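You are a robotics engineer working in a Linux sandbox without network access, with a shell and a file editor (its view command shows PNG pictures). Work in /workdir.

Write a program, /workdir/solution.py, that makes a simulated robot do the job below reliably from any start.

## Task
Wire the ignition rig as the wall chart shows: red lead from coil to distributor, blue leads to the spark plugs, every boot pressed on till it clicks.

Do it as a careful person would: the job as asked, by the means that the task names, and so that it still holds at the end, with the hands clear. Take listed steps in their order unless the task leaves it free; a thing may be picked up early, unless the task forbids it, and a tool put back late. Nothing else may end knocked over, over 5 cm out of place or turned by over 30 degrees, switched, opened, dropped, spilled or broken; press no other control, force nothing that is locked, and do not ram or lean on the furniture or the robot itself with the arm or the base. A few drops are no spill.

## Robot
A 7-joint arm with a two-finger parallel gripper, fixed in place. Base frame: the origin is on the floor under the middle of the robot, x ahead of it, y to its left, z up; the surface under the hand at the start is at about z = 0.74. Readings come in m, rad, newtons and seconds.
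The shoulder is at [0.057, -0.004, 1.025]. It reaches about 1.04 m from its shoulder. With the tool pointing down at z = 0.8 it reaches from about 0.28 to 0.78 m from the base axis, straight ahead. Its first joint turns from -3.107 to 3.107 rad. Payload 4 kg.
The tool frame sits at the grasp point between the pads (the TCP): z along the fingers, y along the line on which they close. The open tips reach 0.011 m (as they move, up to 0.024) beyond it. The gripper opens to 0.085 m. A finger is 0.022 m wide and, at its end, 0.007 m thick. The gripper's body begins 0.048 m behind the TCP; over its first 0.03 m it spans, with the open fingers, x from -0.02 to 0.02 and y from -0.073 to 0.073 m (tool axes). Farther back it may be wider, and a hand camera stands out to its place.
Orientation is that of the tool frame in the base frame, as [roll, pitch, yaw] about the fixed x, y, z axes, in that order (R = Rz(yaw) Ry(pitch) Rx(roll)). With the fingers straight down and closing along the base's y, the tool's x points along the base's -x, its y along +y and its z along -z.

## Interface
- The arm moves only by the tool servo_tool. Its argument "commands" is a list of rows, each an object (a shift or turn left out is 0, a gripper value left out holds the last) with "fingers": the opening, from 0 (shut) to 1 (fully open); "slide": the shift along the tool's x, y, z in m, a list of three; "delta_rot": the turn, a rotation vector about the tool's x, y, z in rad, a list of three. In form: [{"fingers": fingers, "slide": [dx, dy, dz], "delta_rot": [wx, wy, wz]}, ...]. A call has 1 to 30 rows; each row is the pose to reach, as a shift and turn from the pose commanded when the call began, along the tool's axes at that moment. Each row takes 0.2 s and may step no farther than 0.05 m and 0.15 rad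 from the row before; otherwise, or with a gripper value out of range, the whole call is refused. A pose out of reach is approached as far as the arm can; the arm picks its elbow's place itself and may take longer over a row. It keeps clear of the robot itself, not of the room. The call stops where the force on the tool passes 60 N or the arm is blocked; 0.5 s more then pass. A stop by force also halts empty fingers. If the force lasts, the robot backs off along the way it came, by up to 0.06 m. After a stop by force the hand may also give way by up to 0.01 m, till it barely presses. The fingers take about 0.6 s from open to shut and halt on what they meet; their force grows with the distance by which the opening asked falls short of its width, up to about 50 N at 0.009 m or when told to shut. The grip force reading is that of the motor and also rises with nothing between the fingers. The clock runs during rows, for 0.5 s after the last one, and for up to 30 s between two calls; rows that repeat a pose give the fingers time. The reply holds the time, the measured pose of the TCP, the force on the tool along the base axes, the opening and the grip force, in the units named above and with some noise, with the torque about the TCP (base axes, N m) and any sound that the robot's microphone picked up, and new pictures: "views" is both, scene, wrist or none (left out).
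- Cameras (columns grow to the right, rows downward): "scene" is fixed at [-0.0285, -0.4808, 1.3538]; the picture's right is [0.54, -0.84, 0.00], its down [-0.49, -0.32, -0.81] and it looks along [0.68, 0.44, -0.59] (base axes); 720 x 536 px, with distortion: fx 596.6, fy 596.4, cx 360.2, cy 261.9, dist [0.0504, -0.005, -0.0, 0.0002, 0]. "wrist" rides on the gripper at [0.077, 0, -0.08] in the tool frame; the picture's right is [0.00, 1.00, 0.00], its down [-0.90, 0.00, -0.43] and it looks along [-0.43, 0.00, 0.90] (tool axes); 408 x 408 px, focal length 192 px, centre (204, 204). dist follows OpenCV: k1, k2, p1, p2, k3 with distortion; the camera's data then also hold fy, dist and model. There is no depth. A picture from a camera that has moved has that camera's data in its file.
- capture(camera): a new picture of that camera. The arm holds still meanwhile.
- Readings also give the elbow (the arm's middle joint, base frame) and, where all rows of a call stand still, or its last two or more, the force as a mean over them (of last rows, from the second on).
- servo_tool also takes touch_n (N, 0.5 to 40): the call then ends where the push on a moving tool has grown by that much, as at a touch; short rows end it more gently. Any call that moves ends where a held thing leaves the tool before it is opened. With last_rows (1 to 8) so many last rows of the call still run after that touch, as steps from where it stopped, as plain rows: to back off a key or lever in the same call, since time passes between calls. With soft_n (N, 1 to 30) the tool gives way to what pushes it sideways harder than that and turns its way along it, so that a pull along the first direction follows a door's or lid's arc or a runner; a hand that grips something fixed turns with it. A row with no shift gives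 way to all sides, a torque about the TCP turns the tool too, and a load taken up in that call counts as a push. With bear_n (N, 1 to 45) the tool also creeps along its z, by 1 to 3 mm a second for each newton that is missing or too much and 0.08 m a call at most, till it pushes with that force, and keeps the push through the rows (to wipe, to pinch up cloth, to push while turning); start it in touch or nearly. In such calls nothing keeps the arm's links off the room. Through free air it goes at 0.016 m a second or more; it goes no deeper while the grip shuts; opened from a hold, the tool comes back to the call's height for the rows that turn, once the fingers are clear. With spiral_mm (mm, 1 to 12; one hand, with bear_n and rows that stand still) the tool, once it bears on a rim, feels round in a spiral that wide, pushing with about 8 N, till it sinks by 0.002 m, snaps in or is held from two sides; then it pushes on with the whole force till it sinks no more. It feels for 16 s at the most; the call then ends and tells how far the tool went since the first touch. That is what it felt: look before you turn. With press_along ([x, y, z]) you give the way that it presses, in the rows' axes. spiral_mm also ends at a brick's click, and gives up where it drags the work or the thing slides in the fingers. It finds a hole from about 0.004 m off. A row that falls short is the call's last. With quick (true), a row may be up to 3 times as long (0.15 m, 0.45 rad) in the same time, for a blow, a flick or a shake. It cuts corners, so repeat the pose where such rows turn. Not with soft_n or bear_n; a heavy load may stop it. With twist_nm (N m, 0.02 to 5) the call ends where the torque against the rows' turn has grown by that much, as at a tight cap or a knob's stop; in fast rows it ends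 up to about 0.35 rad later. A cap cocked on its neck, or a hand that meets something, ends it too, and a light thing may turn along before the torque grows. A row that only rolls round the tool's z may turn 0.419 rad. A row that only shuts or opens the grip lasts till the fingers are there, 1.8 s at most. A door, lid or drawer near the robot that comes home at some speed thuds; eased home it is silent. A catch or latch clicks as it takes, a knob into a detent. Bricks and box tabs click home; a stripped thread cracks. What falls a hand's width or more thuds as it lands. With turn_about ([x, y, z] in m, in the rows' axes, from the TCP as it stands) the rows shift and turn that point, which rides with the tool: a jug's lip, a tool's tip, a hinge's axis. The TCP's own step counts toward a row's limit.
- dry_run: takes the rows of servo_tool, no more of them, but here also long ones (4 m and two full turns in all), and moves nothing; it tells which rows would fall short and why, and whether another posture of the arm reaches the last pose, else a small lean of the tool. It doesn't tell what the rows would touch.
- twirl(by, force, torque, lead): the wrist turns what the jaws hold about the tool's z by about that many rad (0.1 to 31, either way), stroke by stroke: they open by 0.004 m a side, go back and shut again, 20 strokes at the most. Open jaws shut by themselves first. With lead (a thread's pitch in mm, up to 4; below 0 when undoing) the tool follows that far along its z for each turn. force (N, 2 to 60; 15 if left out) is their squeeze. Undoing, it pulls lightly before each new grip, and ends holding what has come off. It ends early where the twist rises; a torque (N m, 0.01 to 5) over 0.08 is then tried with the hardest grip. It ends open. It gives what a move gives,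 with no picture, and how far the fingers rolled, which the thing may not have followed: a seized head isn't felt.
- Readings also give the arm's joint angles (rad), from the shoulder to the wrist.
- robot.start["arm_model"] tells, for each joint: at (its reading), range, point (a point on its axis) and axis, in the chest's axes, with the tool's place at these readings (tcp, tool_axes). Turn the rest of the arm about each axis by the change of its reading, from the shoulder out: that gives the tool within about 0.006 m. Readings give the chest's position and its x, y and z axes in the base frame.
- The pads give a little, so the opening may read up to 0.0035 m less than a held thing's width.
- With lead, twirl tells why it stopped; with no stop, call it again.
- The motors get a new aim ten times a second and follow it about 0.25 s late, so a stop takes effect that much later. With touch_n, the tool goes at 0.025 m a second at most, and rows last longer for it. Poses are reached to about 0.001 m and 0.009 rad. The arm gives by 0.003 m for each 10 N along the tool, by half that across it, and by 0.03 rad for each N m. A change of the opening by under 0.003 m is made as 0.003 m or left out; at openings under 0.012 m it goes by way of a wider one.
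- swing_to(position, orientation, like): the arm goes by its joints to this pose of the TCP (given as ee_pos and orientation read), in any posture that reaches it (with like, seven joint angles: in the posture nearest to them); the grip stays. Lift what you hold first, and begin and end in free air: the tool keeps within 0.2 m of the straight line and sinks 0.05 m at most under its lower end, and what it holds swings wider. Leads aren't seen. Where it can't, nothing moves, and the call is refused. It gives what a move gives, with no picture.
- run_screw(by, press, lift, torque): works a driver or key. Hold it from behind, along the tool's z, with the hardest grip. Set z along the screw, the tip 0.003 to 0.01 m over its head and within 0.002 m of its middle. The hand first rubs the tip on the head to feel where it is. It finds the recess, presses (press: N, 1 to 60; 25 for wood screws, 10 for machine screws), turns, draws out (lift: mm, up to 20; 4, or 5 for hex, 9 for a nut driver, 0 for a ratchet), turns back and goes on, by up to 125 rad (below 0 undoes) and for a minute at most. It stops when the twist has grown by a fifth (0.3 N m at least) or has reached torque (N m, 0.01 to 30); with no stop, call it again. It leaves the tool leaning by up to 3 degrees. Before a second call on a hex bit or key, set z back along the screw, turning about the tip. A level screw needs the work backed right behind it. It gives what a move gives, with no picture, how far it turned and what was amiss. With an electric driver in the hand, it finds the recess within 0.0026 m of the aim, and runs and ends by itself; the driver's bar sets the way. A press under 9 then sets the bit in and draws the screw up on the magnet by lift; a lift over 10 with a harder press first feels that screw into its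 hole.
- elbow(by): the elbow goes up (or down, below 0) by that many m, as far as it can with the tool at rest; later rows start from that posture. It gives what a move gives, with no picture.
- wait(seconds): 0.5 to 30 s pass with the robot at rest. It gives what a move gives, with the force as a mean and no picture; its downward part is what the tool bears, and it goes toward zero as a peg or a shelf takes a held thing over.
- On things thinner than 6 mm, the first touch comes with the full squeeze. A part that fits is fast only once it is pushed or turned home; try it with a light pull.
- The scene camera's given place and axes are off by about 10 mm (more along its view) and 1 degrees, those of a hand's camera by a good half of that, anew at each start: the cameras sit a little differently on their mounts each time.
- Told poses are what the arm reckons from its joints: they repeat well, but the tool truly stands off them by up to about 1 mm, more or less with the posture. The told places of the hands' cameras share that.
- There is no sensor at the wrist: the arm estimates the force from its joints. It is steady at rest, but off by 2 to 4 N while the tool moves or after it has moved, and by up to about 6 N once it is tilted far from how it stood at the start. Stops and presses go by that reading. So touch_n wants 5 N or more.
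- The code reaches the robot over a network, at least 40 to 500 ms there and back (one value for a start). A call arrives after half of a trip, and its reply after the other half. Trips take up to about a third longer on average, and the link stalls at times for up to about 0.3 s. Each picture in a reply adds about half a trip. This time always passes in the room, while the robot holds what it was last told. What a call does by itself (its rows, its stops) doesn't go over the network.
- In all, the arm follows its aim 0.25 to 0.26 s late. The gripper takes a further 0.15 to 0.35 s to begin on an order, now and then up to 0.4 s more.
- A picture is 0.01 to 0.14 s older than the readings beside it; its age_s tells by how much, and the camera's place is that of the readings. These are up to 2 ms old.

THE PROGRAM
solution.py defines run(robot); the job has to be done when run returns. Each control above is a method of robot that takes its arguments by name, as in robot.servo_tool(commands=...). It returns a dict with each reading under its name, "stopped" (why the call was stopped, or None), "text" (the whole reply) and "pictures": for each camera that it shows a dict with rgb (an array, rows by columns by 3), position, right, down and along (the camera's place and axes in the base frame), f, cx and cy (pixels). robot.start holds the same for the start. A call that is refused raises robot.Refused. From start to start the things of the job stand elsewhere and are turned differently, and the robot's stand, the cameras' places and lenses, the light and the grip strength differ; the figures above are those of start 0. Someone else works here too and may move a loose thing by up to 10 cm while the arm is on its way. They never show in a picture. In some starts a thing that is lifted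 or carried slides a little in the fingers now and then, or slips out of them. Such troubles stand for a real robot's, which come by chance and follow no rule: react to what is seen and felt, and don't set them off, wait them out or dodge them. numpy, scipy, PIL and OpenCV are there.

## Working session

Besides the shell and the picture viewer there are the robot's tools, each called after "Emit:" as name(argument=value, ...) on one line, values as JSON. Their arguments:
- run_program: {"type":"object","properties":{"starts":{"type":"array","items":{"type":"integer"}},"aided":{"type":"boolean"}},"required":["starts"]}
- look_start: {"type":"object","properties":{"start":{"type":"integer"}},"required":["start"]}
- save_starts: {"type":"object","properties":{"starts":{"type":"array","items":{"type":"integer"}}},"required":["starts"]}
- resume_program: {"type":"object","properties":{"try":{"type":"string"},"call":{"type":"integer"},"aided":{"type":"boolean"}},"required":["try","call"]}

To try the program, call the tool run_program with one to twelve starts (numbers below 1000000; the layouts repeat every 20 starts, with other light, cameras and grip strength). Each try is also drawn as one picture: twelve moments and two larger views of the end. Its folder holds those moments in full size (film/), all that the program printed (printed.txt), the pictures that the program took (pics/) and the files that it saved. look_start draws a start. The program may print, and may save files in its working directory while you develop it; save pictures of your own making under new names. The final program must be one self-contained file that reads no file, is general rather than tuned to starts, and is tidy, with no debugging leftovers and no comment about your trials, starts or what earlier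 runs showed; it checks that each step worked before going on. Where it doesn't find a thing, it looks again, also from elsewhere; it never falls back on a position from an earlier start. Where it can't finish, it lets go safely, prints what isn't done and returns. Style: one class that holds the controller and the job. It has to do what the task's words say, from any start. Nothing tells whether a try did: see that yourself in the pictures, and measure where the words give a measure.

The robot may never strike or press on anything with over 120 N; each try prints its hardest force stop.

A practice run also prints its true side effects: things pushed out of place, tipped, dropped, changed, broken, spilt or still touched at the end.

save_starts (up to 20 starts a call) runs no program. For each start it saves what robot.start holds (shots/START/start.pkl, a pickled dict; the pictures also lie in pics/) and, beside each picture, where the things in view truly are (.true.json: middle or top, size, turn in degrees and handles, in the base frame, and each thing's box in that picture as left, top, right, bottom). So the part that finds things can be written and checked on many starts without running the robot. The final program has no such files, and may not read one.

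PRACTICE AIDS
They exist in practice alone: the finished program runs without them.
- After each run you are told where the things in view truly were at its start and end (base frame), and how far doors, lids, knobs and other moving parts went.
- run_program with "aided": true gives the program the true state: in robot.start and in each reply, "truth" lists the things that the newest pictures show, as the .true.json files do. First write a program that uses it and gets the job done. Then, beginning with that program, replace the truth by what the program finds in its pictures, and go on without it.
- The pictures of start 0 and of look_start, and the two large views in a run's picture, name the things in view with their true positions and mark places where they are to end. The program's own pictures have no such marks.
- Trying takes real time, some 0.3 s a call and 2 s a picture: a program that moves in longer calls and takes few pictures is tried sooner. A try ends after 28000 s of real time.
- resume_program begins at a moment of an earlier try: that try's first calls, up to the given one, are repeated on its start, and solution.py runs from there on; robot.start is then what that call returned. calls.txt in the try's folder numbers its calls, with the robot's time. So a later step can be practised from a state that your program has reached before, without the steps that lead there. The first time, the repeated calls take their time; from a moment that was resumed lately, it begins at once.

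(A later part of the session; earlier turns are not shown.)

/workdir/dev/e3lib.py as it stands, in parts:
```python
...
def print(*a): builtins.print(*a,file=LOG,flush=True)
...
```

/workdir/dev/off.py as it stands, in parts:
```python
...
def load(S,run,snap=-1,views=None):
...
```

View /tmp/m.png

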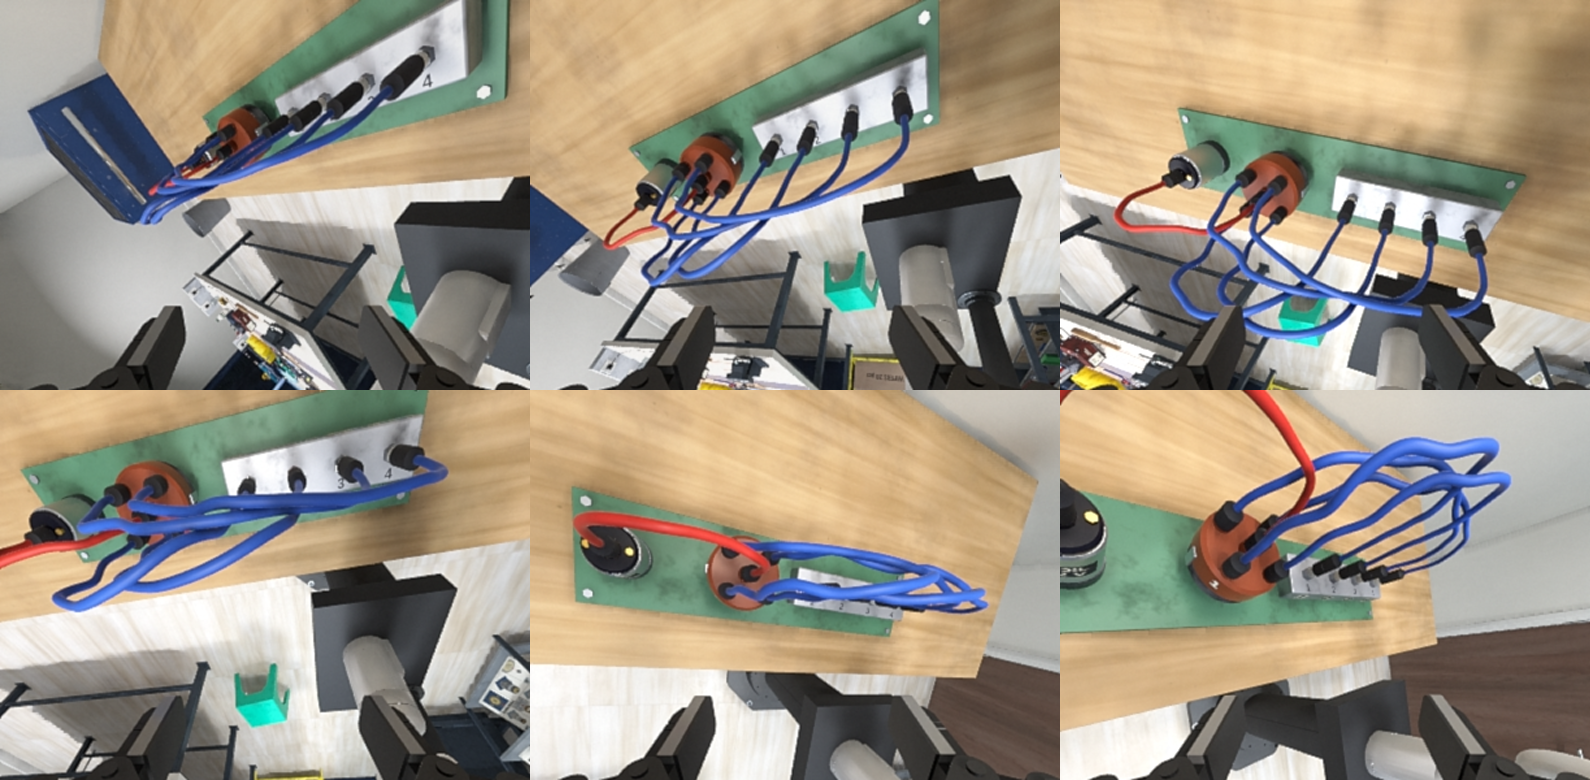

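Emit:
run_program(starts=[101,102,104,106,107,109,110,111], aided=false)

```text
start 101: the program ran to its end; ended at 1202 s after 473 calls; force stops 0; side effects: none; picture: runs/025_start101/film.png
truly, at the start (base frame, m): red ignition lead middle [0.373, -0.604, 0.745]; red lead short boot middle [0.526, -0.586, 0.749], turned -85.0 degrees; red lead short boot middle [0.219, -0.622, 0.749], turned -83.0 degrees; blue ignition lead middle [0.402, -0.463, 0.745]; blue lead short boot middle [0.626, -0.461, 0.749], turned -90.0 degrees; blue lead long boot middle [0.169, -0.46, 0.749], turned -90.0 degrees; blue ignition lead middle [0.319, -0.497, 0.745]; blue lead short boot middle [0.543, -0.487, 0.749], turned -88.0 degrees; blue lead long boot middle [0.086, -0.503, 0.749], turned -88.0 degrees; blue ignition lead middle [0.296, -0.582, 0.749]; blue lead short boot middle [0.519, -0.557, 0.749], turned -85.0 degrees; blue lead long boot middle [0.064, -0.583, 0.749], turned -93.0 degrees; blue ignition lead middle [0.393, -0.6, 0.749]; blue lead short boot middle [0.61, -0.655, 0.749], turned 76.0 degrees; blue lead long boot middle [0.163, -0.563, 0.749], turned -98.0 degrees
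truly, at the end (base frame, m): red ignition lead middle [0.468, -0.353, 0.927]; red lead short boot middle [0.4, -0.35, 0.852], turned 18.0 degrees; red lead short boot middle [0.535, -0.35, 0.852], turned 83.0 degrees; blue ignition lead middle [0.35, -0.346, 0.953]; blue lead short boot middle [0.423, -0.328, 0.844], turned -108.0 degrees; blue lead long boot middle [0.285, -0.35, 0.829], turned 121.0 degrees; blue ignition lead middle [0.248, -0.364, 0.939]; blue lead short boot middle [0.377, -0.373, 0.844], turned 83.0 degrees; blue lead long boot middle [0.121, -0.35, 0.83], turned -37.0 degrees; blue ignition lead middle [0.299, -0.364, 0.943]; blue lead short boot middle [0.423, -0.372, 0.845], turned -97.0 degrees; blue lead long boot middle [0.175, -0.35, 0.829], turned 135.0 degrees; blue ignition lead middle [0.305, -0.343, 0.953]; blue lead short boot middle [0.377, -0.327, 0.845], turned -69.0 degrees; blue lead long boot middle [0.23, -0.351, 0.83], turned -170.0 degrees
Done: all ten boots have clicked on.

start 102: the program ran to its end; ended at 1618 s after 650 calls; force stops 0; side effects: none; picture: runs/025_start102/film.png
truly, at the start (base frame, m): red ignition lead middle [0.653, -0.324, 0.745]; red lead short boot middle [0.765, -0.218, 0.749], turned -47.0 degrees; red lead short boot middle [0.54, -0.428, 0.749], turned -47.0 degrees; blue ignition lead middle [0.581, -0.071, 0.749]; blue lead short boot middle [0.786, 0.01, 0.749], turned -61.0 degrees; blue lead long boot middle [0.354, -0.093, 0.751], turned -105.0 degrees; blue ignition lead middle [0.545, -0.203, 0.745]; blue lead short boot middle [0.713, -0.054, 0.749], turned -49.0 degrees; blue lead long boot middle [0.369, -0.356, 0.749], turned -49.0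 degrees; blue ignition lead middle [0.631, -0.175, 0.745]; blue lead short boot middle [0.79, -0.017, 0.749], turned -46.0 degrees; blue lead long boot middle [0.462, -0.335, 0.749], turned -46.0 degrees; blue ignition lead middle [0.603, -0.313, 0.745]; blue lead short boot middle [0.728, -0.128, 0.749], turned -35.0 degrees; blue lead long boot middle [0.468, -0.503, 0.749], turned -35.0 degrees
truly, at the end (base frame, m): red ignition lead middle [0.545, -0.024, 0.928]; red lead short boot middle [0.59, 0.025, 0.853], turned -14.0 degrees; red lead short boot middle [0.495, -0.071, 0.852], turned 173.0 degrees; blue ignition lead middle [0.397, -0.187, 0.939]; blue lead long boot middle [0.297, -0.269, 0.829], turned -53.0 degrees; blue ignition lead middle [0.43, -0.15, 0.941]; blue lead short boot middle [0.527, -0.071, 0.844], turned 175.0 degrees; blue lead long boot middle [0.336, -0.23, 0.83], turned -45.0 degrees; blue ignition lead middle [0.419, -0.131, 0.953]; blue lead short boot middle [0.463, -0.07, 0.844], turned -33.0 degrees; blue lead long boot middle [0.375, -0.191, 0.83], turned -43.0 degrees; blue ignition lead middle [0.458, -0.106, 0.952]; blue lead short boot middle [0.495, -0.038, 0.844], turned -53.0 degrees; blue lead long boot middle [0.413, -0.152, 0.829], turned 162.0 degrees
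Done: all ten boots have clicked on.

start 104: the program ran to its end; ended at 1318 s after 549 calls; force stops 0; side effects: none; picture: runs/025_start104/film.png
truly, at the start (base frame, m): red ignition lead middle [0.426, -0.633, 0.745]; red lead short boot middle [0.578, -0.613, 0.749], turned -83.0 degrees; red lead short boot middle [0.272, -0.65, 0.749], turned -83.0 degrees; blue ignition lead middle [0.43, -0.45, 0.745]; blue lead short boot middle [0.652, -0.472, 0.749], turned -103.0 degrees; blue lead long boot middle [0.197, -0.451, 0.749], turned -87.0 degrees; blue ignition lead middle [0.292, -0.551, 0.748]; blue lead short boot middle [0.478, -0.671, 0.75], turned -143.0 degrees; blue lead long boot middle [0.073, -0.483, 0.749], turned -95.0 degrees; blue ignition lead middle [0.367, -0.556, 0.748]; blue lead short boot middle [0.585, -0.506, 0.749], turned 100.0 degrees; blue lead long boot middle [0.149, -0.637, 0.749], turned -66.0 degrees; blue ignition lead middle [0.293, -0.577, 0.745]; blue lead short boot middle [0.517, -0.558, 0.749], turned -85.0 degrees; blue lead long boot middle [0.061, -0.592, 0.749], turned -85.0 degrees
truly, at the end (base frame, m): red ignition lead middle [0.47, -0.357, 0.928]; red lead short boot middle [0.535, -0.35, 0.853], turned -73.0 degrees; red lead short boot middle [0.4, -0.35, 0.852], turned 153.0 degrees; blue ignition lead middle [0.335, -0.34, 0.95]; blue lead short boot middle [0.423, -0.327, 0.844], turned -108.0 degrees; blue lead long boot middle [0.285, -0.35, 0.829], turned 93.0 degrees; blue ignition lead middle [0.313, -0.342, 0.952]; blue lead short boot middle [0.377, -0.327, 0.844], turned 22.0 degrees; blue lead long boot middle [0.23, -0.35, 0.83], turned 126.0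 degrees; blue ignition lead middle [0.297, -0.365, 0.941]; blue lead short boot middle [0.423, -0.373, 0.844], turned 49.0 degrees; blue lead long boot middle [0.175, -0.35, 0.83], turned 13.0 degrees; blue ignition lead middle [0.247, -0.362, 0.938]; blue lead short boot middle [0.377, -0.373, 0.844], turned 74.0 degrees; blue lead long boot middle [0.12, -0.35, 0.829], turned -39.0 degrees
Done: all ten boots have clicked on.

start 106: the program ran to its end; ended at 1198 s after 452 calls; force stops 0; side effects: none; picture: runs/025_start106/film.png
truly, at the start (base frame, m): red ignition lead middle [0.798, -0.147, 0.745]; red lead short boot middle [0.915, -0.046, 0.749], turned -49.0 degrees; red lead short boot middle [0.68, -0.245, 0.749], turned -50.0 degrees; blue ignition lead middle [0.687, -0.051, 0.745]; blue lead short boot middle [0.864, 0.086, 0.749], turned -54.0 degrees; blue lead long boot middle [0.506, -0.198, 0.749], turned -50.0 degrees; blue ignition lead middle [0.837, -0.064, 0.752]; blue lead short boot middle [1.044, 0.017, 0.75], turned -61.0 degrees; blue lead long boot middle [0.614, -0.128, 0.749], turned 110.0 degrees; blue ignition lead middle [0.717, -0.166, 0.745]; blue lead short boot middle [0.852, 0.013, 0.749], turned -38.0 degrees; blue lead long boot middle [0.573, -0.349, 0.749], turned -38.0 degrees; blue ignition lead middle [0.589, -0.258, 0.745]; blue lead short boot middle [0.752, -0.105, 0.749], turned -46.0 degrees; blue lead long boot middle [0.417, -0.415, 0.749], turned -47.0 degrees
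truly, at the end (base frame, m): red ignition lead middle [0.619, 0.045, 0.928]; red lead short boot middle [0.661, 0.096, 0.852], turned -33.0 degrees; red lead short boot middle [0.566, 0.0, 0.852], turned -158.0 degrees; blue ignition lead middle [0.503, -0.079, 0.941]; blue lead short boot middle [0.598, 0.0, 0.845], turned 134.0 degrees; blue lead long boot middle [0.407, -0.159, 0.829], turned -20.0 degrees; blue ignition lead middle [0.468, -0.119, 0.941]; blue lead short boot middle [0.566, -0.032, 0.844], turned -107.0 degrees; blue lead long boot middle [0.368, -0.198, 0.829], turned -132.0 degrees; blue ignition lead middle [0.526, -0.033, 0.952]; blue lead short boot middle [0.566, 0.032, 0.844], turned -33.0 degrees; blue lead long boot middle [0.484, -0.081, 0.829], turned 120.0 degrees; blue ignition lead middle [0.493, -0.063, 0.953]; blue lead short boot middle [0.534, 0.0, 0.844], turned -33.0 degrees; blue lead long boot middle [0.446, -0.12, 0.83], turned -122.0 degrees
Done: all ten boots have clicked on.

start 107: the program ran to its end; ended at 1252 s after 459 calls; force stops 0; side effects: none; picture: runs/025_start107/film.png
truly, at the start (base frame, m): red ignition lead middle [0.603, 0.39, 0.745]; red lead short boot middle [0.601, 0.544, 0.749], turned -2.0 degrees; red lead short boot middle [0.608, 0.235, 0.749], turned 5.0 degrees; blue ignition lead middle [0.47, 0.352, 0.745]; blue lead short boot middle [0.483, 0.576, 0.749], turned -4.0 degrees; blue lead long boot middle [0.453, 0.12, 0.749], turned -4.0 degrees; blue ignition lead middle [0.487, 0.241, 0.745]; blue lead short boot middle [0.493, 0.465, 0.749], turned -2.0 degrees; blue lead long boot middle [0.475, 0.008, 0.749], turned -2.0 degrees; blue ignition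 lead middle [0.525, 0.394, 0.745]; blue lead short boot middle [0.544, 0.617, 0.749], turned -9.0 degrees; blue lead long boot middle [0.521, 0.161, 0.749], turned 2.0 degrees; blue ignition lead middle [0.561, 0.142, 0.748]; blue lead short boot middle [0.639, 0.351, 0.75], turned -44.0 degrees; blue lead long boot middle [0.514, -0.085, 0.749], turned -4.0 degrees
truly, at the end (base frame, m): red ignition lead middle [0.354, 0.419, 0.928]; red lead short boot middle [0.35, 0.485, 0.852], turned 2.0 degrees; red lead short boot middle [0.35, 0.35, 0.852], turned -64.0 degrees; blue ignition lead middle [0.341, 0.302, 0.953]; blue lead short boot middle [0.327, 0.373, 0.844], turned -17.0 degrees; blue lead long boot middle [0.35, 0.235, 0.829], turned -41.0 degrees; blue ignition lead middle [0.362, 0.196, 0.938]; blue lead short boot middle [0.373, 0.327, 0.844], turned 162.0 degrees; blue lead long boot middle [0.35, 0.07, 0.829], turned 49.0 degrees; blue ignition lead middle [0.344, 0.251, 0.953]; blue lead short boot middle [0.327, 0.327, 0.845], turned 22.0 degrees; blue lead long boot middle [0.35, 0.18, 0.83], turned -135.0 degrees; blue ignition lead middle [0.36, 0.247, 0.94]; blue lead short boot middle [0.373, 0.373, 0.844], turned -167.0 degrees; blue lead long boot middle [0.35, 0.125, 0.829], turned -5.0 degrees
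Done: all ten boots have clicked on.

start 109: the program ran to its end; ended at 1115 s after 457 calls; force stops 0; side effects: none; picture: runs/025_start109/film.png
truly, at the start (base frame, m): red ignition lead middle [0.862, -0.162, 0.745]; red lead short boot middle [0.988, -0.074, 0.749], turned -56.0 degrees; red lead short boot middle [0.734, -0.248, 0.749], turned -56.0 degrees; blue ignition lead middle [0.688, -0.096, 0.745]; blue lead short boot middle [0.85, 0.059, 0.749], turned -48.0 degrees; blue lead long boot middle [0.519, -0.257, 0.749], turned -47.0 degrees; blue ignition lead middle [0.665, -0.186, 0.747]; blue lead short boot middle [0.871, -0.105, 0.75], turned -91.0 degrees; blue lead long boot middle [0.475, -0.317, 0.749], turned -47.0 degrees; blue ignition lead middle [0.786, -0.111, 0.745]; blue lead short boot middle [0.957, 0.034, 0.749], turned -50.0 degrees; blue lead long boot middle [0.605, -0.258, 0.749], turned -50.0 degrees; blue ignition lead middle [0.707, -0.22, 0.745]; blue lead short boot middle [0.867, -0.063, 0.749], turned -46.0 degrees; blue lead long boot middle [0.538, -0.38, 0.749], turned -46.0 degrees
truly, at the end (base frame, m): red ignition lead middle [0.689, 0.046, 0.928]; red lead short boot middle [0.732, 0.096, 0.852], turned -46.0 degrees; red lead short boot middle [0.636, 0.0, 0.852], turned -164.0 degrees; blue ignition lead middle [0.597, -0.029, 0.953]; blue lead short boot middle [0.636, 0.032, 0.844], turned -62.0 degrees; blue lead long boot middle [0.555, -0.081, 0.829], turned -141.0 degrees; blue ignition lead middle [0.561, -0.066, 0.953]; blue lead short boot middle [0.604, 0.001, 0.844], turned -34.0 degrees; blue lead long boot middle [0.516, -0.12, 0.829], turned -126.0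 degrees; blue ignition lead middle [0.573, -0.079, 0.94]; blue lead short boot middle [0.668, 0.0, 0.844], turned 130.0 degrees; blue lead long boot middle [0.478, -0.159, 0.829], turned 2.0 degrees; blue ignition lead middle [0.535, -0.116, 0.939]; blue lead short boot middle [0.636, -0.032, 0.844], turned 112.0 degrees; blue lead long boot middle [0.438, -0.198, 0.83], turned 11.0 degrees
Done: all ten boots have clicked on.

start 110: the program ran to its end; ended at 1418 s after 582 calls; force stops 2, the hardest at 63 N; side effects: none; picture: runs/025_start110/film.png
truly, at the start (base frame, m): red ignition lead middle [0.717, -0.234, 0.745]; red lead short boot middle [0.832, -0.131, 0.749], turned -49.0 degrees; red lead short boot middle [0.6, -0.334, 0.749], turned -49.0 degrees; blue ignition lead middle [0.643, -0.07, 0.747]; blue lead short boot middle [0.823, 0.061, 0.749], turned -49.0 degrees; blue lead long boot middle [0.441, -0.185, 0.757], turned -62.0 degrees; blue ignition lead middle [0.52, -0.162, 0.749]; blue lead short boot middle [0.588, 0.045, 0.757], turned -6.0 degrees; blue lead long boot middle [0.379, -0.34, 0.749], turned -48.0 degrees; blue ignition lead middle [0.648, -0.174, 0.745]; blue lead short boot middle [0.808, -0.017, 0.749], turned -46.0 degrees; blue lead long boot middle [0.478, -0.333, 0.749], turned -46.0 degrees; blue ignition lead middle [0.537, -0.305, 0.745]; blue lead short boot middle [0.703, -0.155, 0.749], turned -48.0 degrees; blue lead long boot middle [0.362, -0.459, 0.749], turned -48.0 degrees
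truly, at the end (base frame, m): red ignition lead middle [0.582, 0.012, 0.927]; red lead short boot middle [0.53, -0.035, 0.852], turned 30.0 degrees; red lead short boot middle [0.626, 0.06, 0.852], turned 129.0 degrees; blue ignition lead middle [0.456, -0.112, 0.933]; blue lead short boot middle [0.563, -0.035, 0.844], turned -4.0 degrees; blue lead long boot middle [0.371, -0.195, 0.829], turned 47.0 degrees; blue ignition lead middle [0.425, -0.139, 0.935]; blue lead short boot middle [0.53, -0.068, 0.845], turned 174.0 degrees; blue lead long boot middle [0.332, -0.234, 0.83], turned -93.0 degrees; blue ignition lead middle [0.447, -0.045, 0.933]; blue lead short boot middle [0.53, -0.002, 0.849], turned -35.0 degrees; blue lead long boot middle [0.449, -0.116, 0.83], turned -160.0 degrees; blue ignition lead middle [0.42, -0.084, 0.941]; blue lead short boot middle [0.498, -0.035, 0.845], turned -32.0 degrees; blue lead long boot middle [0.41, -0.155, 0.829], turned 152.0 degrees
Done: all ten boots have clicked on.

start 111: the program ran to its end; ended at 1016 s after 403 calls; force stops 0; side effects: none; picture: runs/025_start111/film.png
truly, at the start (base frame, m): red ignition lead middle [0.498, 0.321, 0.756]; red lead short boot middle [0.647, 0.36, 0.749], turned 100.0 degrees; red lead short boot middle [0.35, 0.279, 0.757], turned 115.0 degrees; blue ignition lead middle [0.457, 0.379, 0.745]; blue lead short boot middle [0.46, 0.603, 0.749], turned -1.0 degrees; blue lead long boot middle [0.45, 0.146, 0.749], turned -1.0 degrees; blue ignition lead middle [0.505, 0.174, 0.745]; blue lead short boot middle [0.486, 0.398, 0.749], turned 3.0 degrees; blue lead long boot middle [0.527, -0.058, 0.749], turned 7.0 degrees; blue ignition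 lead middle [0.601, 0.324, 0.75]; blue lead short boot middle [0.608, 0.545, 0.749], turned 172.0 degrees; blue lead long boot middle [0.666, 0.107, 0.75], turned 30.0 degrees; blue ignition lead middle [0.597, 0.229, 0.748]; blue lead short boot middle [0.517, 0.437, 0.75], turned 20.0 degrees; blue lead long boot middle [0.639, 0.002, 0.749], turned 7.0 degrees
truly, at the end (base frame, m): red ignition lead middle [0.348, 0.415, 0.926]; red lead short boot middle [0.35, 0.485, 0.852], turned 172.0 degrees; blue ignition lead middle [0.344, 0.3, 0.953]; blue lead short boot middle [0.327, 0.373, 0.844], turned -17.0 degrees; blue ignition lead middle [0.338, 0.253, 0.953]; blue lead short boot middle [0.327, 0.327, 0.844], turned 12.0 degrees; blue ignition lead middle [0.36, 0.199, 0.94]; blue ignition lead middle [0.36, 0.247, 0.94]
Done: all ten boots have clicked on.
```

View /workdir/runs/025_start110/film.png

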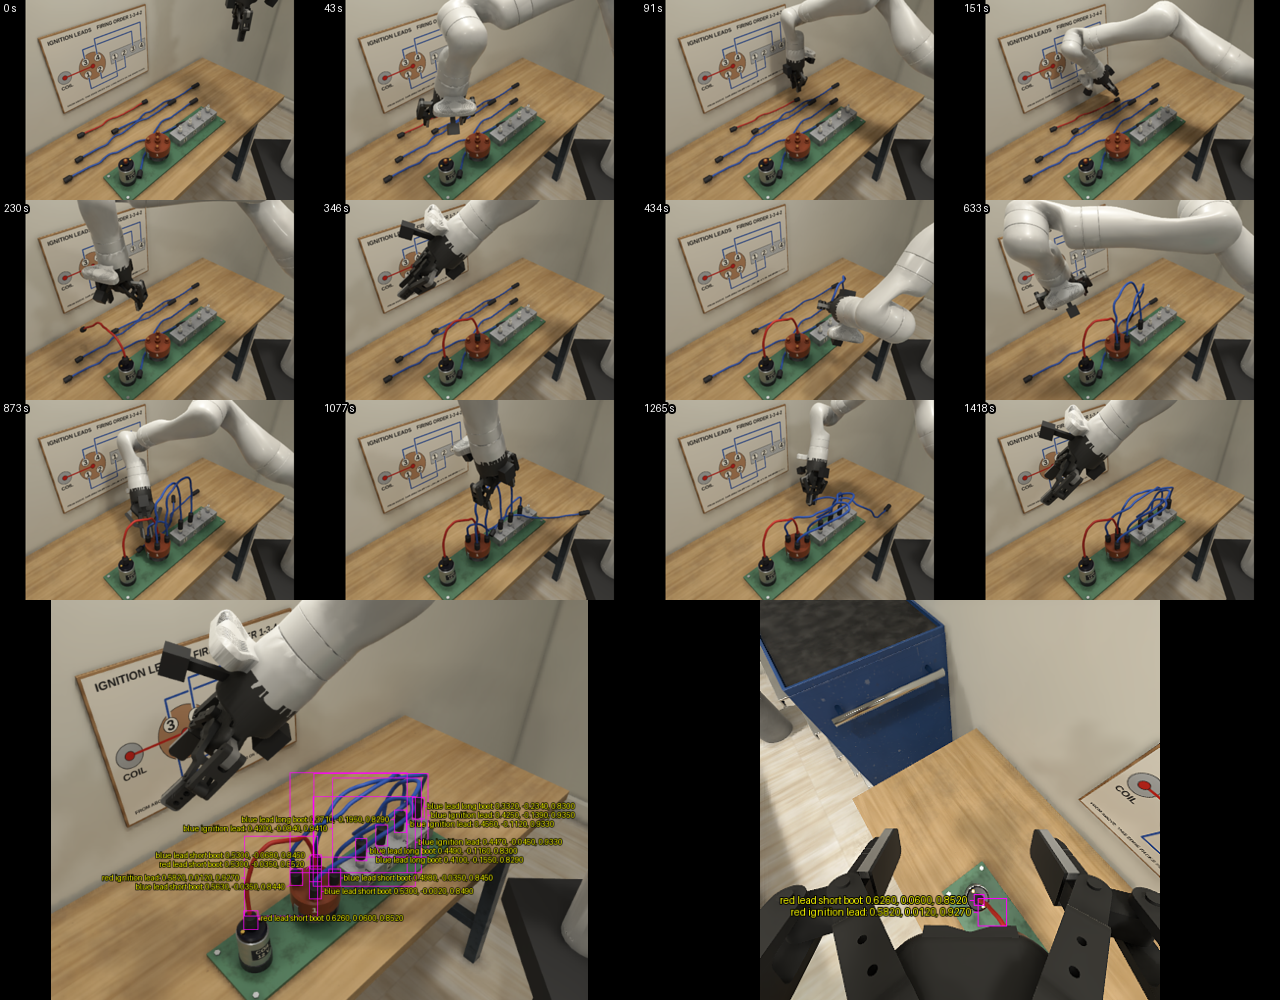

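```bash
cd /workdir && cat runs/025_start110/printed.txt | head; grep -v 'servo_tool$\|capture$\|elbow$' runs/025_start110/calls.txt | head -30; ls runs/025_start110/pics | wc -l; ls runs/025_start110/pics | head -5; cat runs/025_start110/pics/$(ls runs/025_start110/pics | grep json | tail -1); cat dev/res.py; cat src/debug.py
```

```text
Done: all ten boots have clicked on.
370
000_scene.json
000_scene.png
000_wrist.json
000_wrist.png
004_wrist.json
{"position": [0.3067, -0.3541, 1.0225], "right": [-0.1923, -0.6965, -0.6914], "down": [-0.9788, 0.1866, 0.0841], "along": [0.0704, 0.6929, -0.7176], "f": 191.9, "cx": 204.0, "cy": 204.0, "age_s": 0.024}# res.py MORE RUN:CALL ...: debug build that can be resumed at these calls; stops after MORE further boots
import sys,pickle,subprocess,numpy as np
subprocess.run('./build.sh',shell=True); T={}
for a in sys.argv[2:]:
    run,call=a.split(':'); call=int(call); L=pickle.load(open('/workdir/runs/%s/log.pkl'%run,'rb'))
    s=[s for s in L['snaps'] if s['call']>=call][0]; b=[s for s in L['snaps'] if s['call']<=call][-1]
    lines=[c.points.round(4).tolist() for c in s['model'][0]]
    T[round(L['calls'][call-1][3]['time_s'])]=dict(place=s['place'].tolist(),mount=s['mount'].tolist(),front=float(s['front']),wall=float(s['wall']),seated=s['seated'],gains=s['more']['gains'].tolist(),lines=lines,ee=list([c[3]['ee_pos'] for c in L['calls'][:call] if 'ee_pos' in c[3]][-1]))
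open('/workdir/solution.py','a').write('''
_T=%r
def _resume(self):
    s=min(_T.values(),key=lambda s:np.linalg.norm(np.array(s['ee'])-self.reply['ee_pos']))
    self.mount=np.array(s['mount']); self.set_frame(s['place']); self.front,self.wall,self.seated=s['front'],s['wall'],list(s['seated'])
    self.gains=np.float32(s['gains']); self.bench_measured=True; self.guesses=[np.array(l) for l in s['lines']]; self._stop=len(self.seated)+%d
    return True
IgnitionWirer.find_rig=_resume
_next=IgnitionWirer.next_step
IgnitionWirer.next_step=lambda self: len(self.seated)<self._stop and _next(self)
'''%(T,int(sys.argv[1])))


# ---- development hooks ----
import pickle as _pk, time as _tm, traceback as _tb
np.set_printoptions(suppress=True, precision=4, linewidth=220, legacy="1.25")
_LOG = open('log.txt', 'w'); _SNAP = []; _PICS = []
def _note(self, *w): print('[%d t=%.0f cpu=%.0f]' % (self._n, self.reply['time_s'], _tm.process_time()), *w, file=_LOG, flush=True)
IgnitionWirer.note = _note; IgnitionWirer._n = 0
class _Spy:
    def __init__(s, r): s.r = r; s.start = r.start; s.Refused = r.Refused; s.w = None; s.calls = []
    def __getattr__(s, name):
        def f(**k):
            IgnitionWirer._n += 1
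            rep = getattr(s.r, name)(**k)
            for c, p in rep.get('pictures', {}).items(): p['call'] = IgnitionWirer._n; _PICS.append((c, {a: b for a, b in p.items() if a != 'rgb'}))
            s.calls.append((name, {a: b for a, b in k.items() if a != 'commands'}, len(k.get('commands', [])), {a: b for a, b in rep.items() if a not in ('pictures', 'text')}))
            odd = {a: b for a, b in rep.items() if a == 'heard' or 'reach' in a or (a == 'stopped' and b and 'sank' not in b)}
            if odd and name != 'elbow' and list(odd) != ['heard']: s.w.note('   !', name, odd, rep.get('contact_force'))
            return rep
        return f
def _NOVIEW(self): return {id(b.views): [] for c in self.cords for b in c.boots if hasattr(b, 'views')} | {id(b.views): [] for b in self.boots if hasattr(b, 'views')}
def _snap(self, tag):
    import copy
    _SNAP.append(dict(tag=tag, call=self._n, views=[v.picture.get('call', 0) for v in self.views], place=self.place.copy(), mount=self.mount.copy(), front=self.front, wall=self.wall,
        seated=list(self.seated), more=dict(gains=getattr(self,'gains',None), guesses=list(self.guesses), tried=list(self.tried), detours=self.detours), model=copy.deepcopy((self.cords, self.boots), _NOVIEW(self)), gap=self.gap, reply={a: b for a, b in self.reply.items() if a != 'pictures'}))
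IgnitionWirer.snap = _snap
def run(robot):
    spy = _Spy(robot); w = spy.w = IgnitionWirer(spy)
    try: w.work()
    except Exception: w.note(_tb.format_exc()); print('CRASH')
    finally:
        w.snap('end')
        _pk.dump(dict(start=robot.start, snaps=_SNAP, pics=_PICS, calls=spy.calls), open('log.pkl', 'wb'))
def _wrap(name):
    f = getattr(IgnitionWirer, name)
    def g(self, *a, **k):
        try: return f(self, *a, **k)
        finally:
            if _SCENE: self.robot.capture(camera='scene'); self.note('scene after', name)
    setattr(IgnitionWirer, name, g)
_SCENE = True
for _name in ('take', 'carry', 'press_on', 'let_go'): _wrap(_name)
```

```bash
cd /workdir && python - <<'E'
import glob,json,numpy as np
L=[l.split() for l in open('runs/025_start110/calls.txt') if l[0].isdigit()]
caps=[l for l in L if l[3]=='capture']
fs=sorted(glob.glob('runs/025_start110/pics/*_wrist.json'),key=lambda f:int(f.split('/')[-1].split('_')[0]))[1:]
print(len(caps),len(fs))
c=np.array([0.53,-0.035]);ex=np.array([-1,-1])/2**.5;ey=np.array([1,-1])/2**.5
for l,f in zip(caps,fs):
    if float(l[1])>900:
        j=json.load(open(f));p=np.array(j['position']);a=np.array(j['along'])
        print(l[0],l[1],f.split('/')[-1][:3],np.round([(p[:2]-c)@ex-0.067,(p[:2]-c)@ey,p[2]],3),np.round([a[:2]@ex,a[:2]@ey,a[2]],2))
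E
```

```text
183 183
358 907.6 404 [0.137 0.185 0.874] [-0.08 -0.33 -0.94]
360 910.8 406 [0.276 0.172 0.856] [-0.59 -0.28 -0.75]
363 916.0 409 [0.182 0.205 0.925] [ 0.18 -0.07 -0.98]
370 933.0 417 [0.286 0.001 0.834] [-1.   -0.01 -0.08]
382 957.9 429 [0.239 0.042 1.084] [-0.67 -0.23 -0.71]
385 963.0 432 [0.07  0.132 1.134] [-0.09 -0.67 -0.74]
387 965.2 434 [0.125 0.178 1.063] [-0.3  -0.63 -0.72]
389 968.8 437 [-0.11   0.009  1.099] [ 0.35 -0.42 -0.84]
391 971.4 439 [-0.076 -0.129  1.079] [ 0.34  0.1  -0.94]
393 974.1 441 [-0.251 -0.039  1.047] [ 0.37 -0.05 -0.93]
395 984.4 443 [0.222 0.148 0.862] [-0.5  -0.34 -0.79]
397 987.9 445 [0.309 0.096 0.852] [-0.87  0.02 -0.5 ]
400 995.0 448 [0.235 0.178 0.881] [-0.15 -0.63 -0.76]
412 1034.4 461 [0.282 0.031 1.019] [-0.57 -0.51 -0.64]
414 1036.8 463 [0.183 0.036 1.087] [-0.31 -0.43 -0.85]
416 1040.0 465 [0.189 0.166 1.135] [-0.31 -0.65 -0.69]
418 1043.6 467 [-0.026  0.042  1.146] [ 0.48 -0.45 -0.76]
420 1046.5 469 [-0.094 -0.036  1.102] [ 0.34 -0.31 -0.89]
422 1048.7 471 [-0.196 -0.008  1.029] [ 0.37 -0.47 -0.8 ]
424 1053.8 473 [-0.06  -0.094  0.943] [ 0.27 -0.2  -0.94]
427 1064.0 476 [0.092 0.092 0.902] [-0.57  0.06 -0.82]
429 1070.8 478 [0.    0.045 1.168] [-0.22 -0.24 -0.95]
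431 1074.6 480 [-0.124 -0.084  1.091] [ 0.19  0.03 -0.98]
433 1077.6 483 [-0.088 -0.007  1.155] [ 0.26 -0.44 -0.86]
435 1081.2 485 [0.116 0.136 1.119] [-0.49 -0.67 -0.56]
437 1083.6 487 [0.219 0.159 1.016] [-0.33 -0.82 -0.47]
439 1087.1 489 [0.24  0.007 0.996] [-0.5  -0.48 -0.72]
442 1097.6 492 [-0.058  0.099  0.916] [ 0.61 -0.03 -0.79]
444 1104.0 494 [-0.062 -0.125  0.91 ] [ 0.38 -0.15 -0.91]
446 1111.6 496 [ 0.017 -0.084  0.883] [ 0.81  0.38 -0.46]
458 1135.7 509 [-0.03   0.009  1.068] [ 0.19 -0.54 -0.82]
460 1138.1 511 [-0.194 -0.017  1.09 ] [ 0.38 -0.24 -0.89]
462 1141.1 513 [-0.02   0.177  1.006] [-0.08 -0.73 -0.68]
464 1144.2 515 [0.243 0.089 1.054] [-0.45 -0.62 -0.64]
466 1148.4 517 [0.112 0.089 1.148] [-0.23 -0.4  -0.89]
468 1154.1 519 [0.243 0.078 0.948] [-0.04 -0.49 -0.87]
470 1157.3 521 [ 0.373 -0.033  0.896] [-0.23 -0.52 -0.82]
472 1162.4 523 [0.325 0.052 1.091] [-0.39 -0.63 -0.67]
474 1165.0 525 [0.144 0.1   1.072] [-0.27 -0.74 -0.62]
476 1168.3 527 [0.015 0.122 1.08 ] [-0.22 -0.71 -0.67]
478 1172.0 529 [-0.147  0.033  1.084] [ 0.42 -0.45 -0.79]
480 1174.5 531 [-0.126 -0.059  1.107] [ 0.45 -0.18 -0.87]
482 1176.9 533 [-0.076 -0.21   1.062] [ 0.61  0.19 -0.77]
484 1186.0 535 [0.296 0.021 0.964] [-0.33 -0.5  -0.8 ]
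486 1188.1 537 [ 0.373 -0.025  0.928] [-0.41 -0.51 -0.75]
489 1199.2 541 [0.001 0.096 0.915] [ 0.41 -0.71 -0.58]
491 1201.6 543 [-0.05   0.078  0.902] [ 0.65 -0.58 -0.49]
493 1205.1 545 [-0.065  0.066  0.949] [ 0.39 -0.42 -0.82]
500 1216.7 552 [-0.13  -0.095  1.103] [ 0.66  0.17 -0.73]
502 1220.4 554 [-0.133  0.034  1.094] [ 0.41 -0.41 -0.82]
504 1223.9 556 [0.181 0.099 1.057] [-0.33 -0.73 -0.6 ]
506 1226.3 558 [0.251 0.081 1.136] [-0.27 -0.71 -0.65]
509 1233.7 561 [-0.021 -0.086  1.133] [ 0.46  0.51 -0.73]
511 1236.9 563 [-0.166 -0.192  1.092] [ 0.31  0.75 -0.58]
513 1246.3 565 [0.001 0.084 0.848] [ 0.62  0.46 -0.64]
515 1250.4 567 [0.103 0.201 0.87 ] [ 0.38 -0.21 -0.9 ]
517 1254.0 569 [0.061 0.176 0.92 ] [ 0.03 -0.07 -1.  ]
524 1274.0 577 [0.049 0.101 0.841] [-0.77 -0.63 -0.08]
535 1298.0 588 [0.144 0.123 1.053] [-0.68 -0.55 -0.48]
537 1301.4 590 [0.275 0.056 1.123] [-0.67 -0.04 -0.74]
539 1306.7 592 [-0.05   0.025  1.122] [ 0.29 -0.41 -0.86]
541 1309.0 594 [-0.167 -0.014  1.13 ] [ 0.35 -0.25 -0.9 ]
543 1311.2 596 [-0.107 -0.113  1.13 ] [ 0.34  0.04 -0.94]
545 1314.0 598 [-0.226 -0.103  1.019] [ 0.57  0.2  -0.79]
548 1326.6 601 [ 0.37  -0.043  0.87 ] [-0.7  -0.09 -0.71]
551 1333.2 605 [0.239 0.023 0.875] [ 0.11 -0.88 -0.45]
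553 1339.1 607 [ 0.399 -0.028  0.868] [-0.71 -0.18 -0.68]
559 1352.5 613 [0.327 0.042 0.833] [-0.94 -0.34 -0.08]
569 1386.5 623 [0.148 0.175 1.08 ] [-0.34 -0.75 -0.56]
571 1390.2 625 [-0.123  0.003  1.149] [ 0.4  -0.44 -0.8 ]
573 1393.8 627 [-0.198 -0.008  1.057] [ 0.76 -0.02 -0.65]
575 1398.4 629 [-0.011 -0.085  1.131] [ 0.43  0.4  -0.81]
578 1402.9 632 [0.077 0.037 1.129] [ 0.04  0.24 -0.97]
581 1410.3 636 [0.317 0.068 1.022] [-0.54 -0.44 -0.72]
```

```bash
cd /workdir && cat > dev/pics.py <<'E'
import sys,cv2,numpy as np
run=sys.argv[1]; ims=[]
for n in sys.argv[2:]:
    im=cv2.imread(f'runs/{run}/pics/{int(n):03d}_wrist.png'); cv2.putText(im,n,(5,20),0,0.7,(0,255,255),2); ims.append(im)
while len(ims)%4: ims.append(ims[0]*0)
cv2.imwrite('/tmp/m.png',np.vstack([np.hstack(ims[i:i+4]) for i in range(0,len(ims),4)]))
E
python dev/pics.py 025_start110 448 461 465 469 473 476 480 485 492 494 496 509 513 515 517 521; sed -n '400,470p' runs/025_start110/calls.txt | awk '{printf "%s:%s:%s  ",$1,$2,substr($4,1,1)}'
```

```text
400:995.0:c  401:996.7:s  402:998.1:s  403:999.5:s  404:1006.9:s  405:1013.3:s  406:1023.0:s  407:1026.9:s  408:1028.1:s  409:1029.9:s  410:1032.7:s  411:1034.3:s  412:1034.4:c  413:1036.7:s  414:1036.8:c  415:1039.9:s  416:1040.0:c  417:1043.5:s  418:1043.6:c  419:1046.4:s  420:1046.5:c  421:1048.6:s  422:1048.7:c  423:1053.7:s  424:1053.8:c  425:1059.5:s  426:1063.9:s  427:1064.0:c  428:1070.7:s  429:1070.8:c  430:1074.5:s  431:1074.6:c  432:1077.5:s  433:1077.6:c  434:1081.1:s  435:1081.2:c  436:1083.5:s  437:1083.6:c  438:1087.0:s  439:1087.1:c  440:1093.8:s  441:1097.5:s  442:1097.6:c  443:1103.9:s  444:1104.0:c  445:1111.5:s  446:1111.6:c  447:1113.3:s  448:1114.7:s  449:1115.9:s  450:1118.8:s  451:1120.6:s  452:1124.2:s  453:1125.2:s  454:1127.7:s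  455:1128.5:s  456:1132.3:s  457:1135.6:s  458:1135.7:c  459:1138.0:s  460:1138.1:c  461:1141.0:s  462:1141.1:c  463:1144.1:s  464:1144.2:c  465:1148.3:s  466:1148.4:c  467:1154.0:s  468:1154.1:c  469:1157.2:s  470:1157.3:c  
```

View /tmp/m.png

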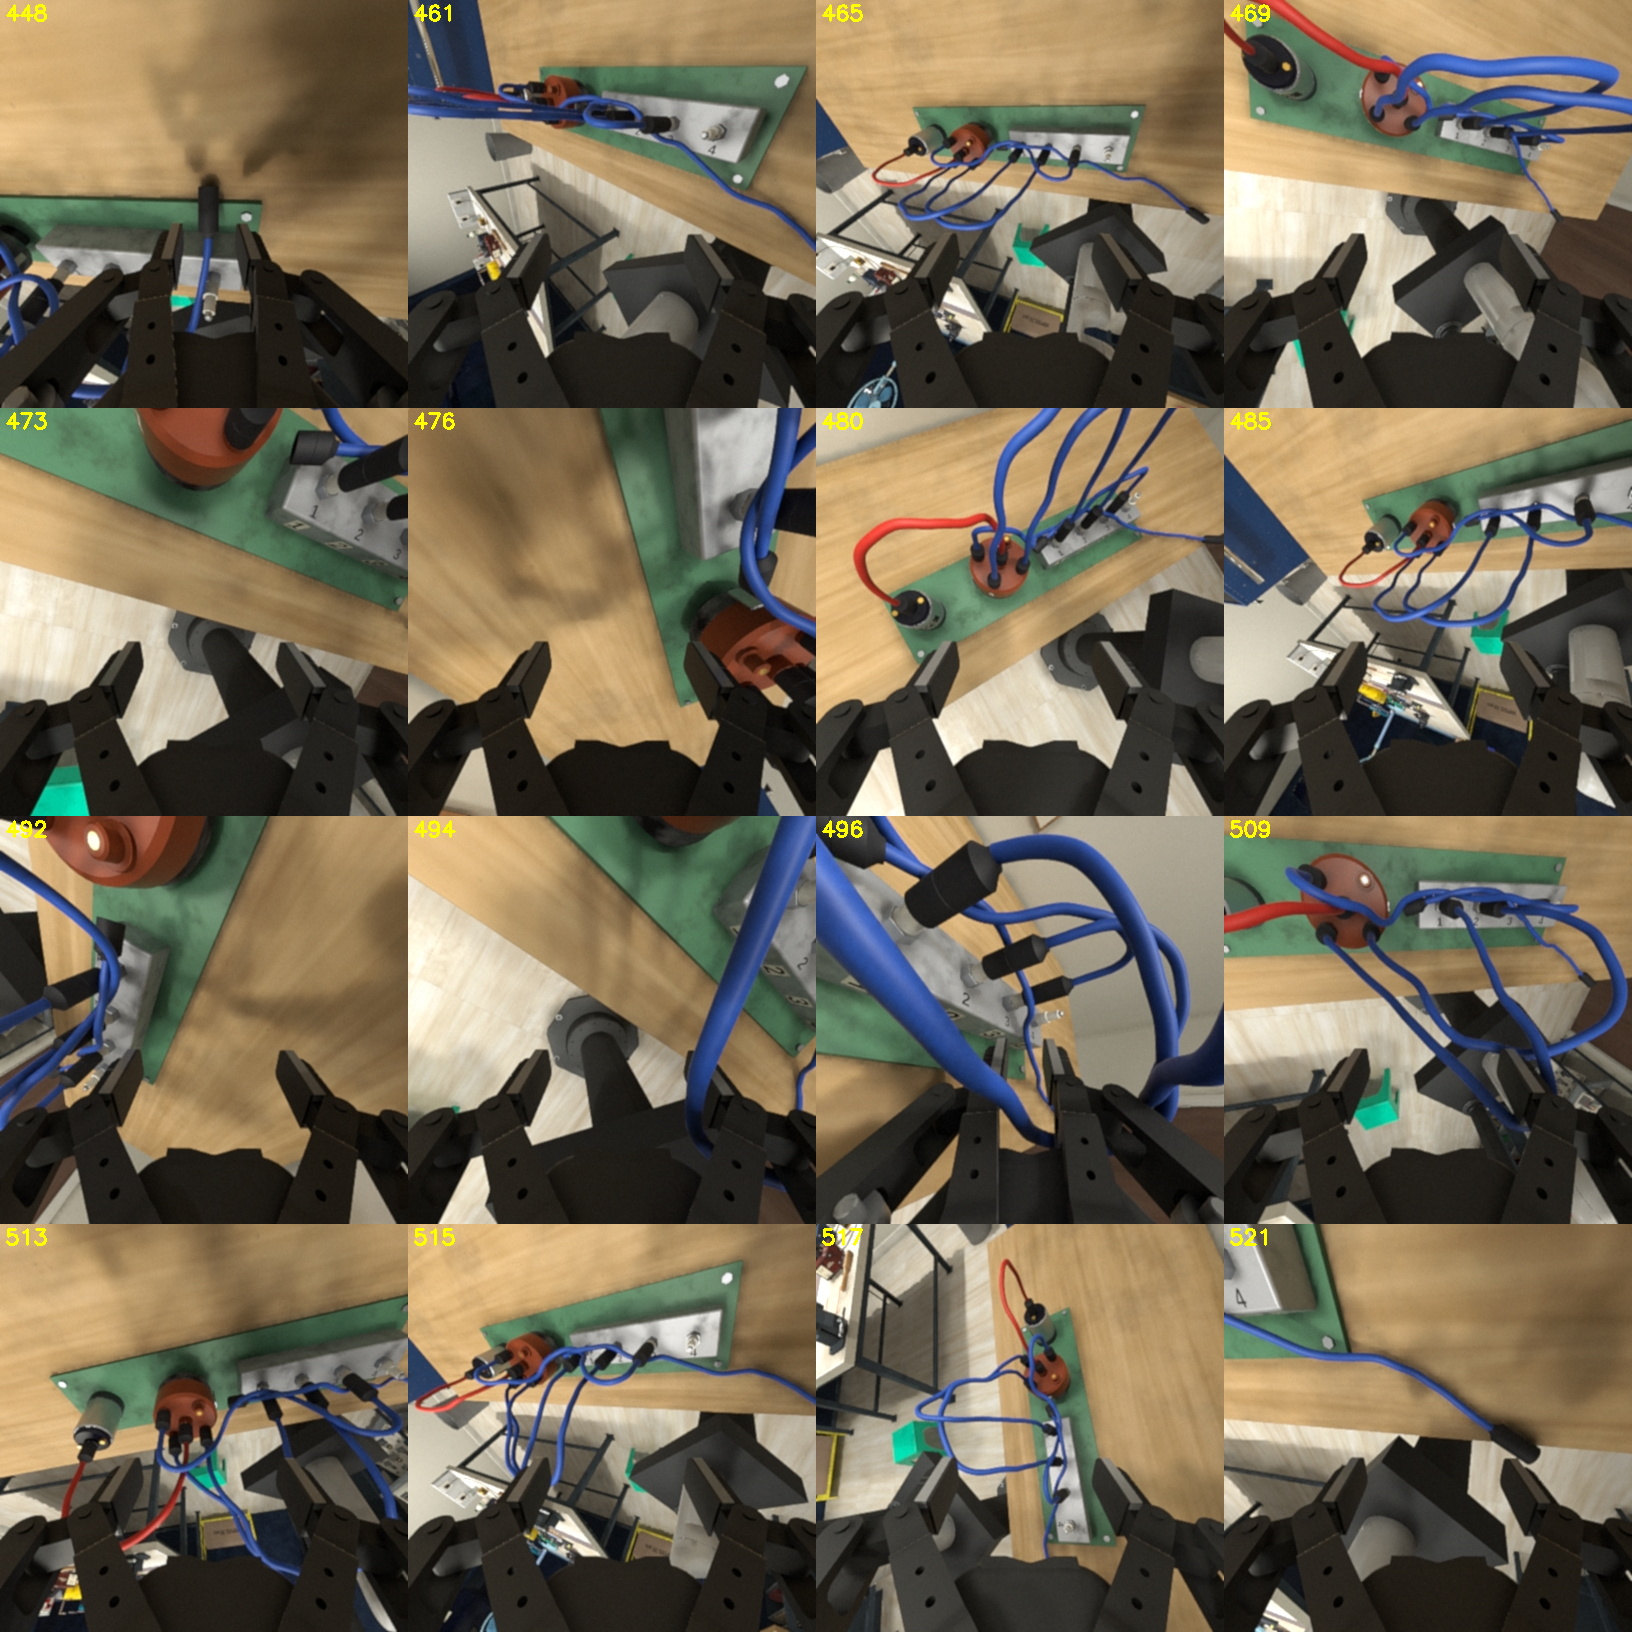

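```bash
cd /workdir && cat dev/t_find.py; cat dev/ed.py; ls dev shots | head -80; cat build.sh
```

```text
import sys,re; sys.path.insert(0,'/workdir/dev')
from off import *
S=module(); VERBOSE[0]=False
for a in sys.argv[1:]:
    run,calls=a.split(':')
    for call in map(int,calls.split(',')):
        w,L,_=load(S,run,snap_at(run,call)); w.seated=list(w.seated)
        d=lambda:' '.join('%s%.2f%s'%(c.colour[0],c.score,[b.post or b.mouth.round(2).tolist() for b in c.boots]) for c in w.cords if not c.boots[1].post or c.score<0.3).replace(', ',' ')
        print(run,call,len(w.views),'was',d()); w.find_leads(); print('      now',d())
mont([overlay(S,w,v,1) for v in w.views[:6]],3)
import glob
def sub(name, old, new, count=1):
    p='/workdir/src/%s.py'%name; s=open(p).read()
    if old not in s:
        others=[f for f in glob.glob('/workdir/src/*.py') if old in open(f).read() and 'z_test' not in f and 'z_survey' not in f]
        if len(others)!=1: print('!! NOT FOUND',name,repr(old[:90])); return
        p=others[0]; s=open(p).read()
    if count==1 and s.count(old)!=1: print('!! AMBIGUOUS',name,repr(old[:90])); return
    open(p,'w').write(s.replace(old,new))
def method(name, meth, new):
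    """replace a whole method (or top-level function) by new text"""
    import re
    p='/workdir/src/%s.py'%name; s=open(p).read()
    m=re.search(r'(    @staticmethod\n)?^( *)def %s\('%meth, s, re.M); assert m,(name,meth)
    ind=m.group(2); start=m.start(); i=s.index('\n',m.end())
    e=re.compile(r'\n\n+(?= {0,%d}\S)'%len(ind)).search(s,i)
    end=e.start() if e else len(s.rstrip('\n'))
    open(p,'w').write(s[:start]+new.strip('\n')+s[end:])
dev:
ba.pkl
ba.py
base.py
base2.py
calls.py
cam.py
coarse.npy
coarse.py
e1.py
e2.py
e3.py
e3lib.py
e4.py
ed.py
fake.py
kin.py
last.py
lg.py
lib.py
m2.py
meas.py
mont.py
off.py
pics.py
res.py
scenes.py
solution_014.py
solution_016.py
solution_017.py
solution_018.py
solution_023.py
solution_024.py
sum.py
t_far.py
t_find.py
t_hang.py
t_leads.py
t_move.py
t_route.py
unused.py
views.py
zoom.py

shots:
0
1
10
11
12
13
14
15
16
17
18
19
2
3
4
5
6
7
8
9
#!/bin/bash
cd /workdir
cat src/[a-y]_*.py src/${1:-z_job}.py src/debug.py > solution.py
python3 -m py_compile solution.py && wc -l solution.py
```

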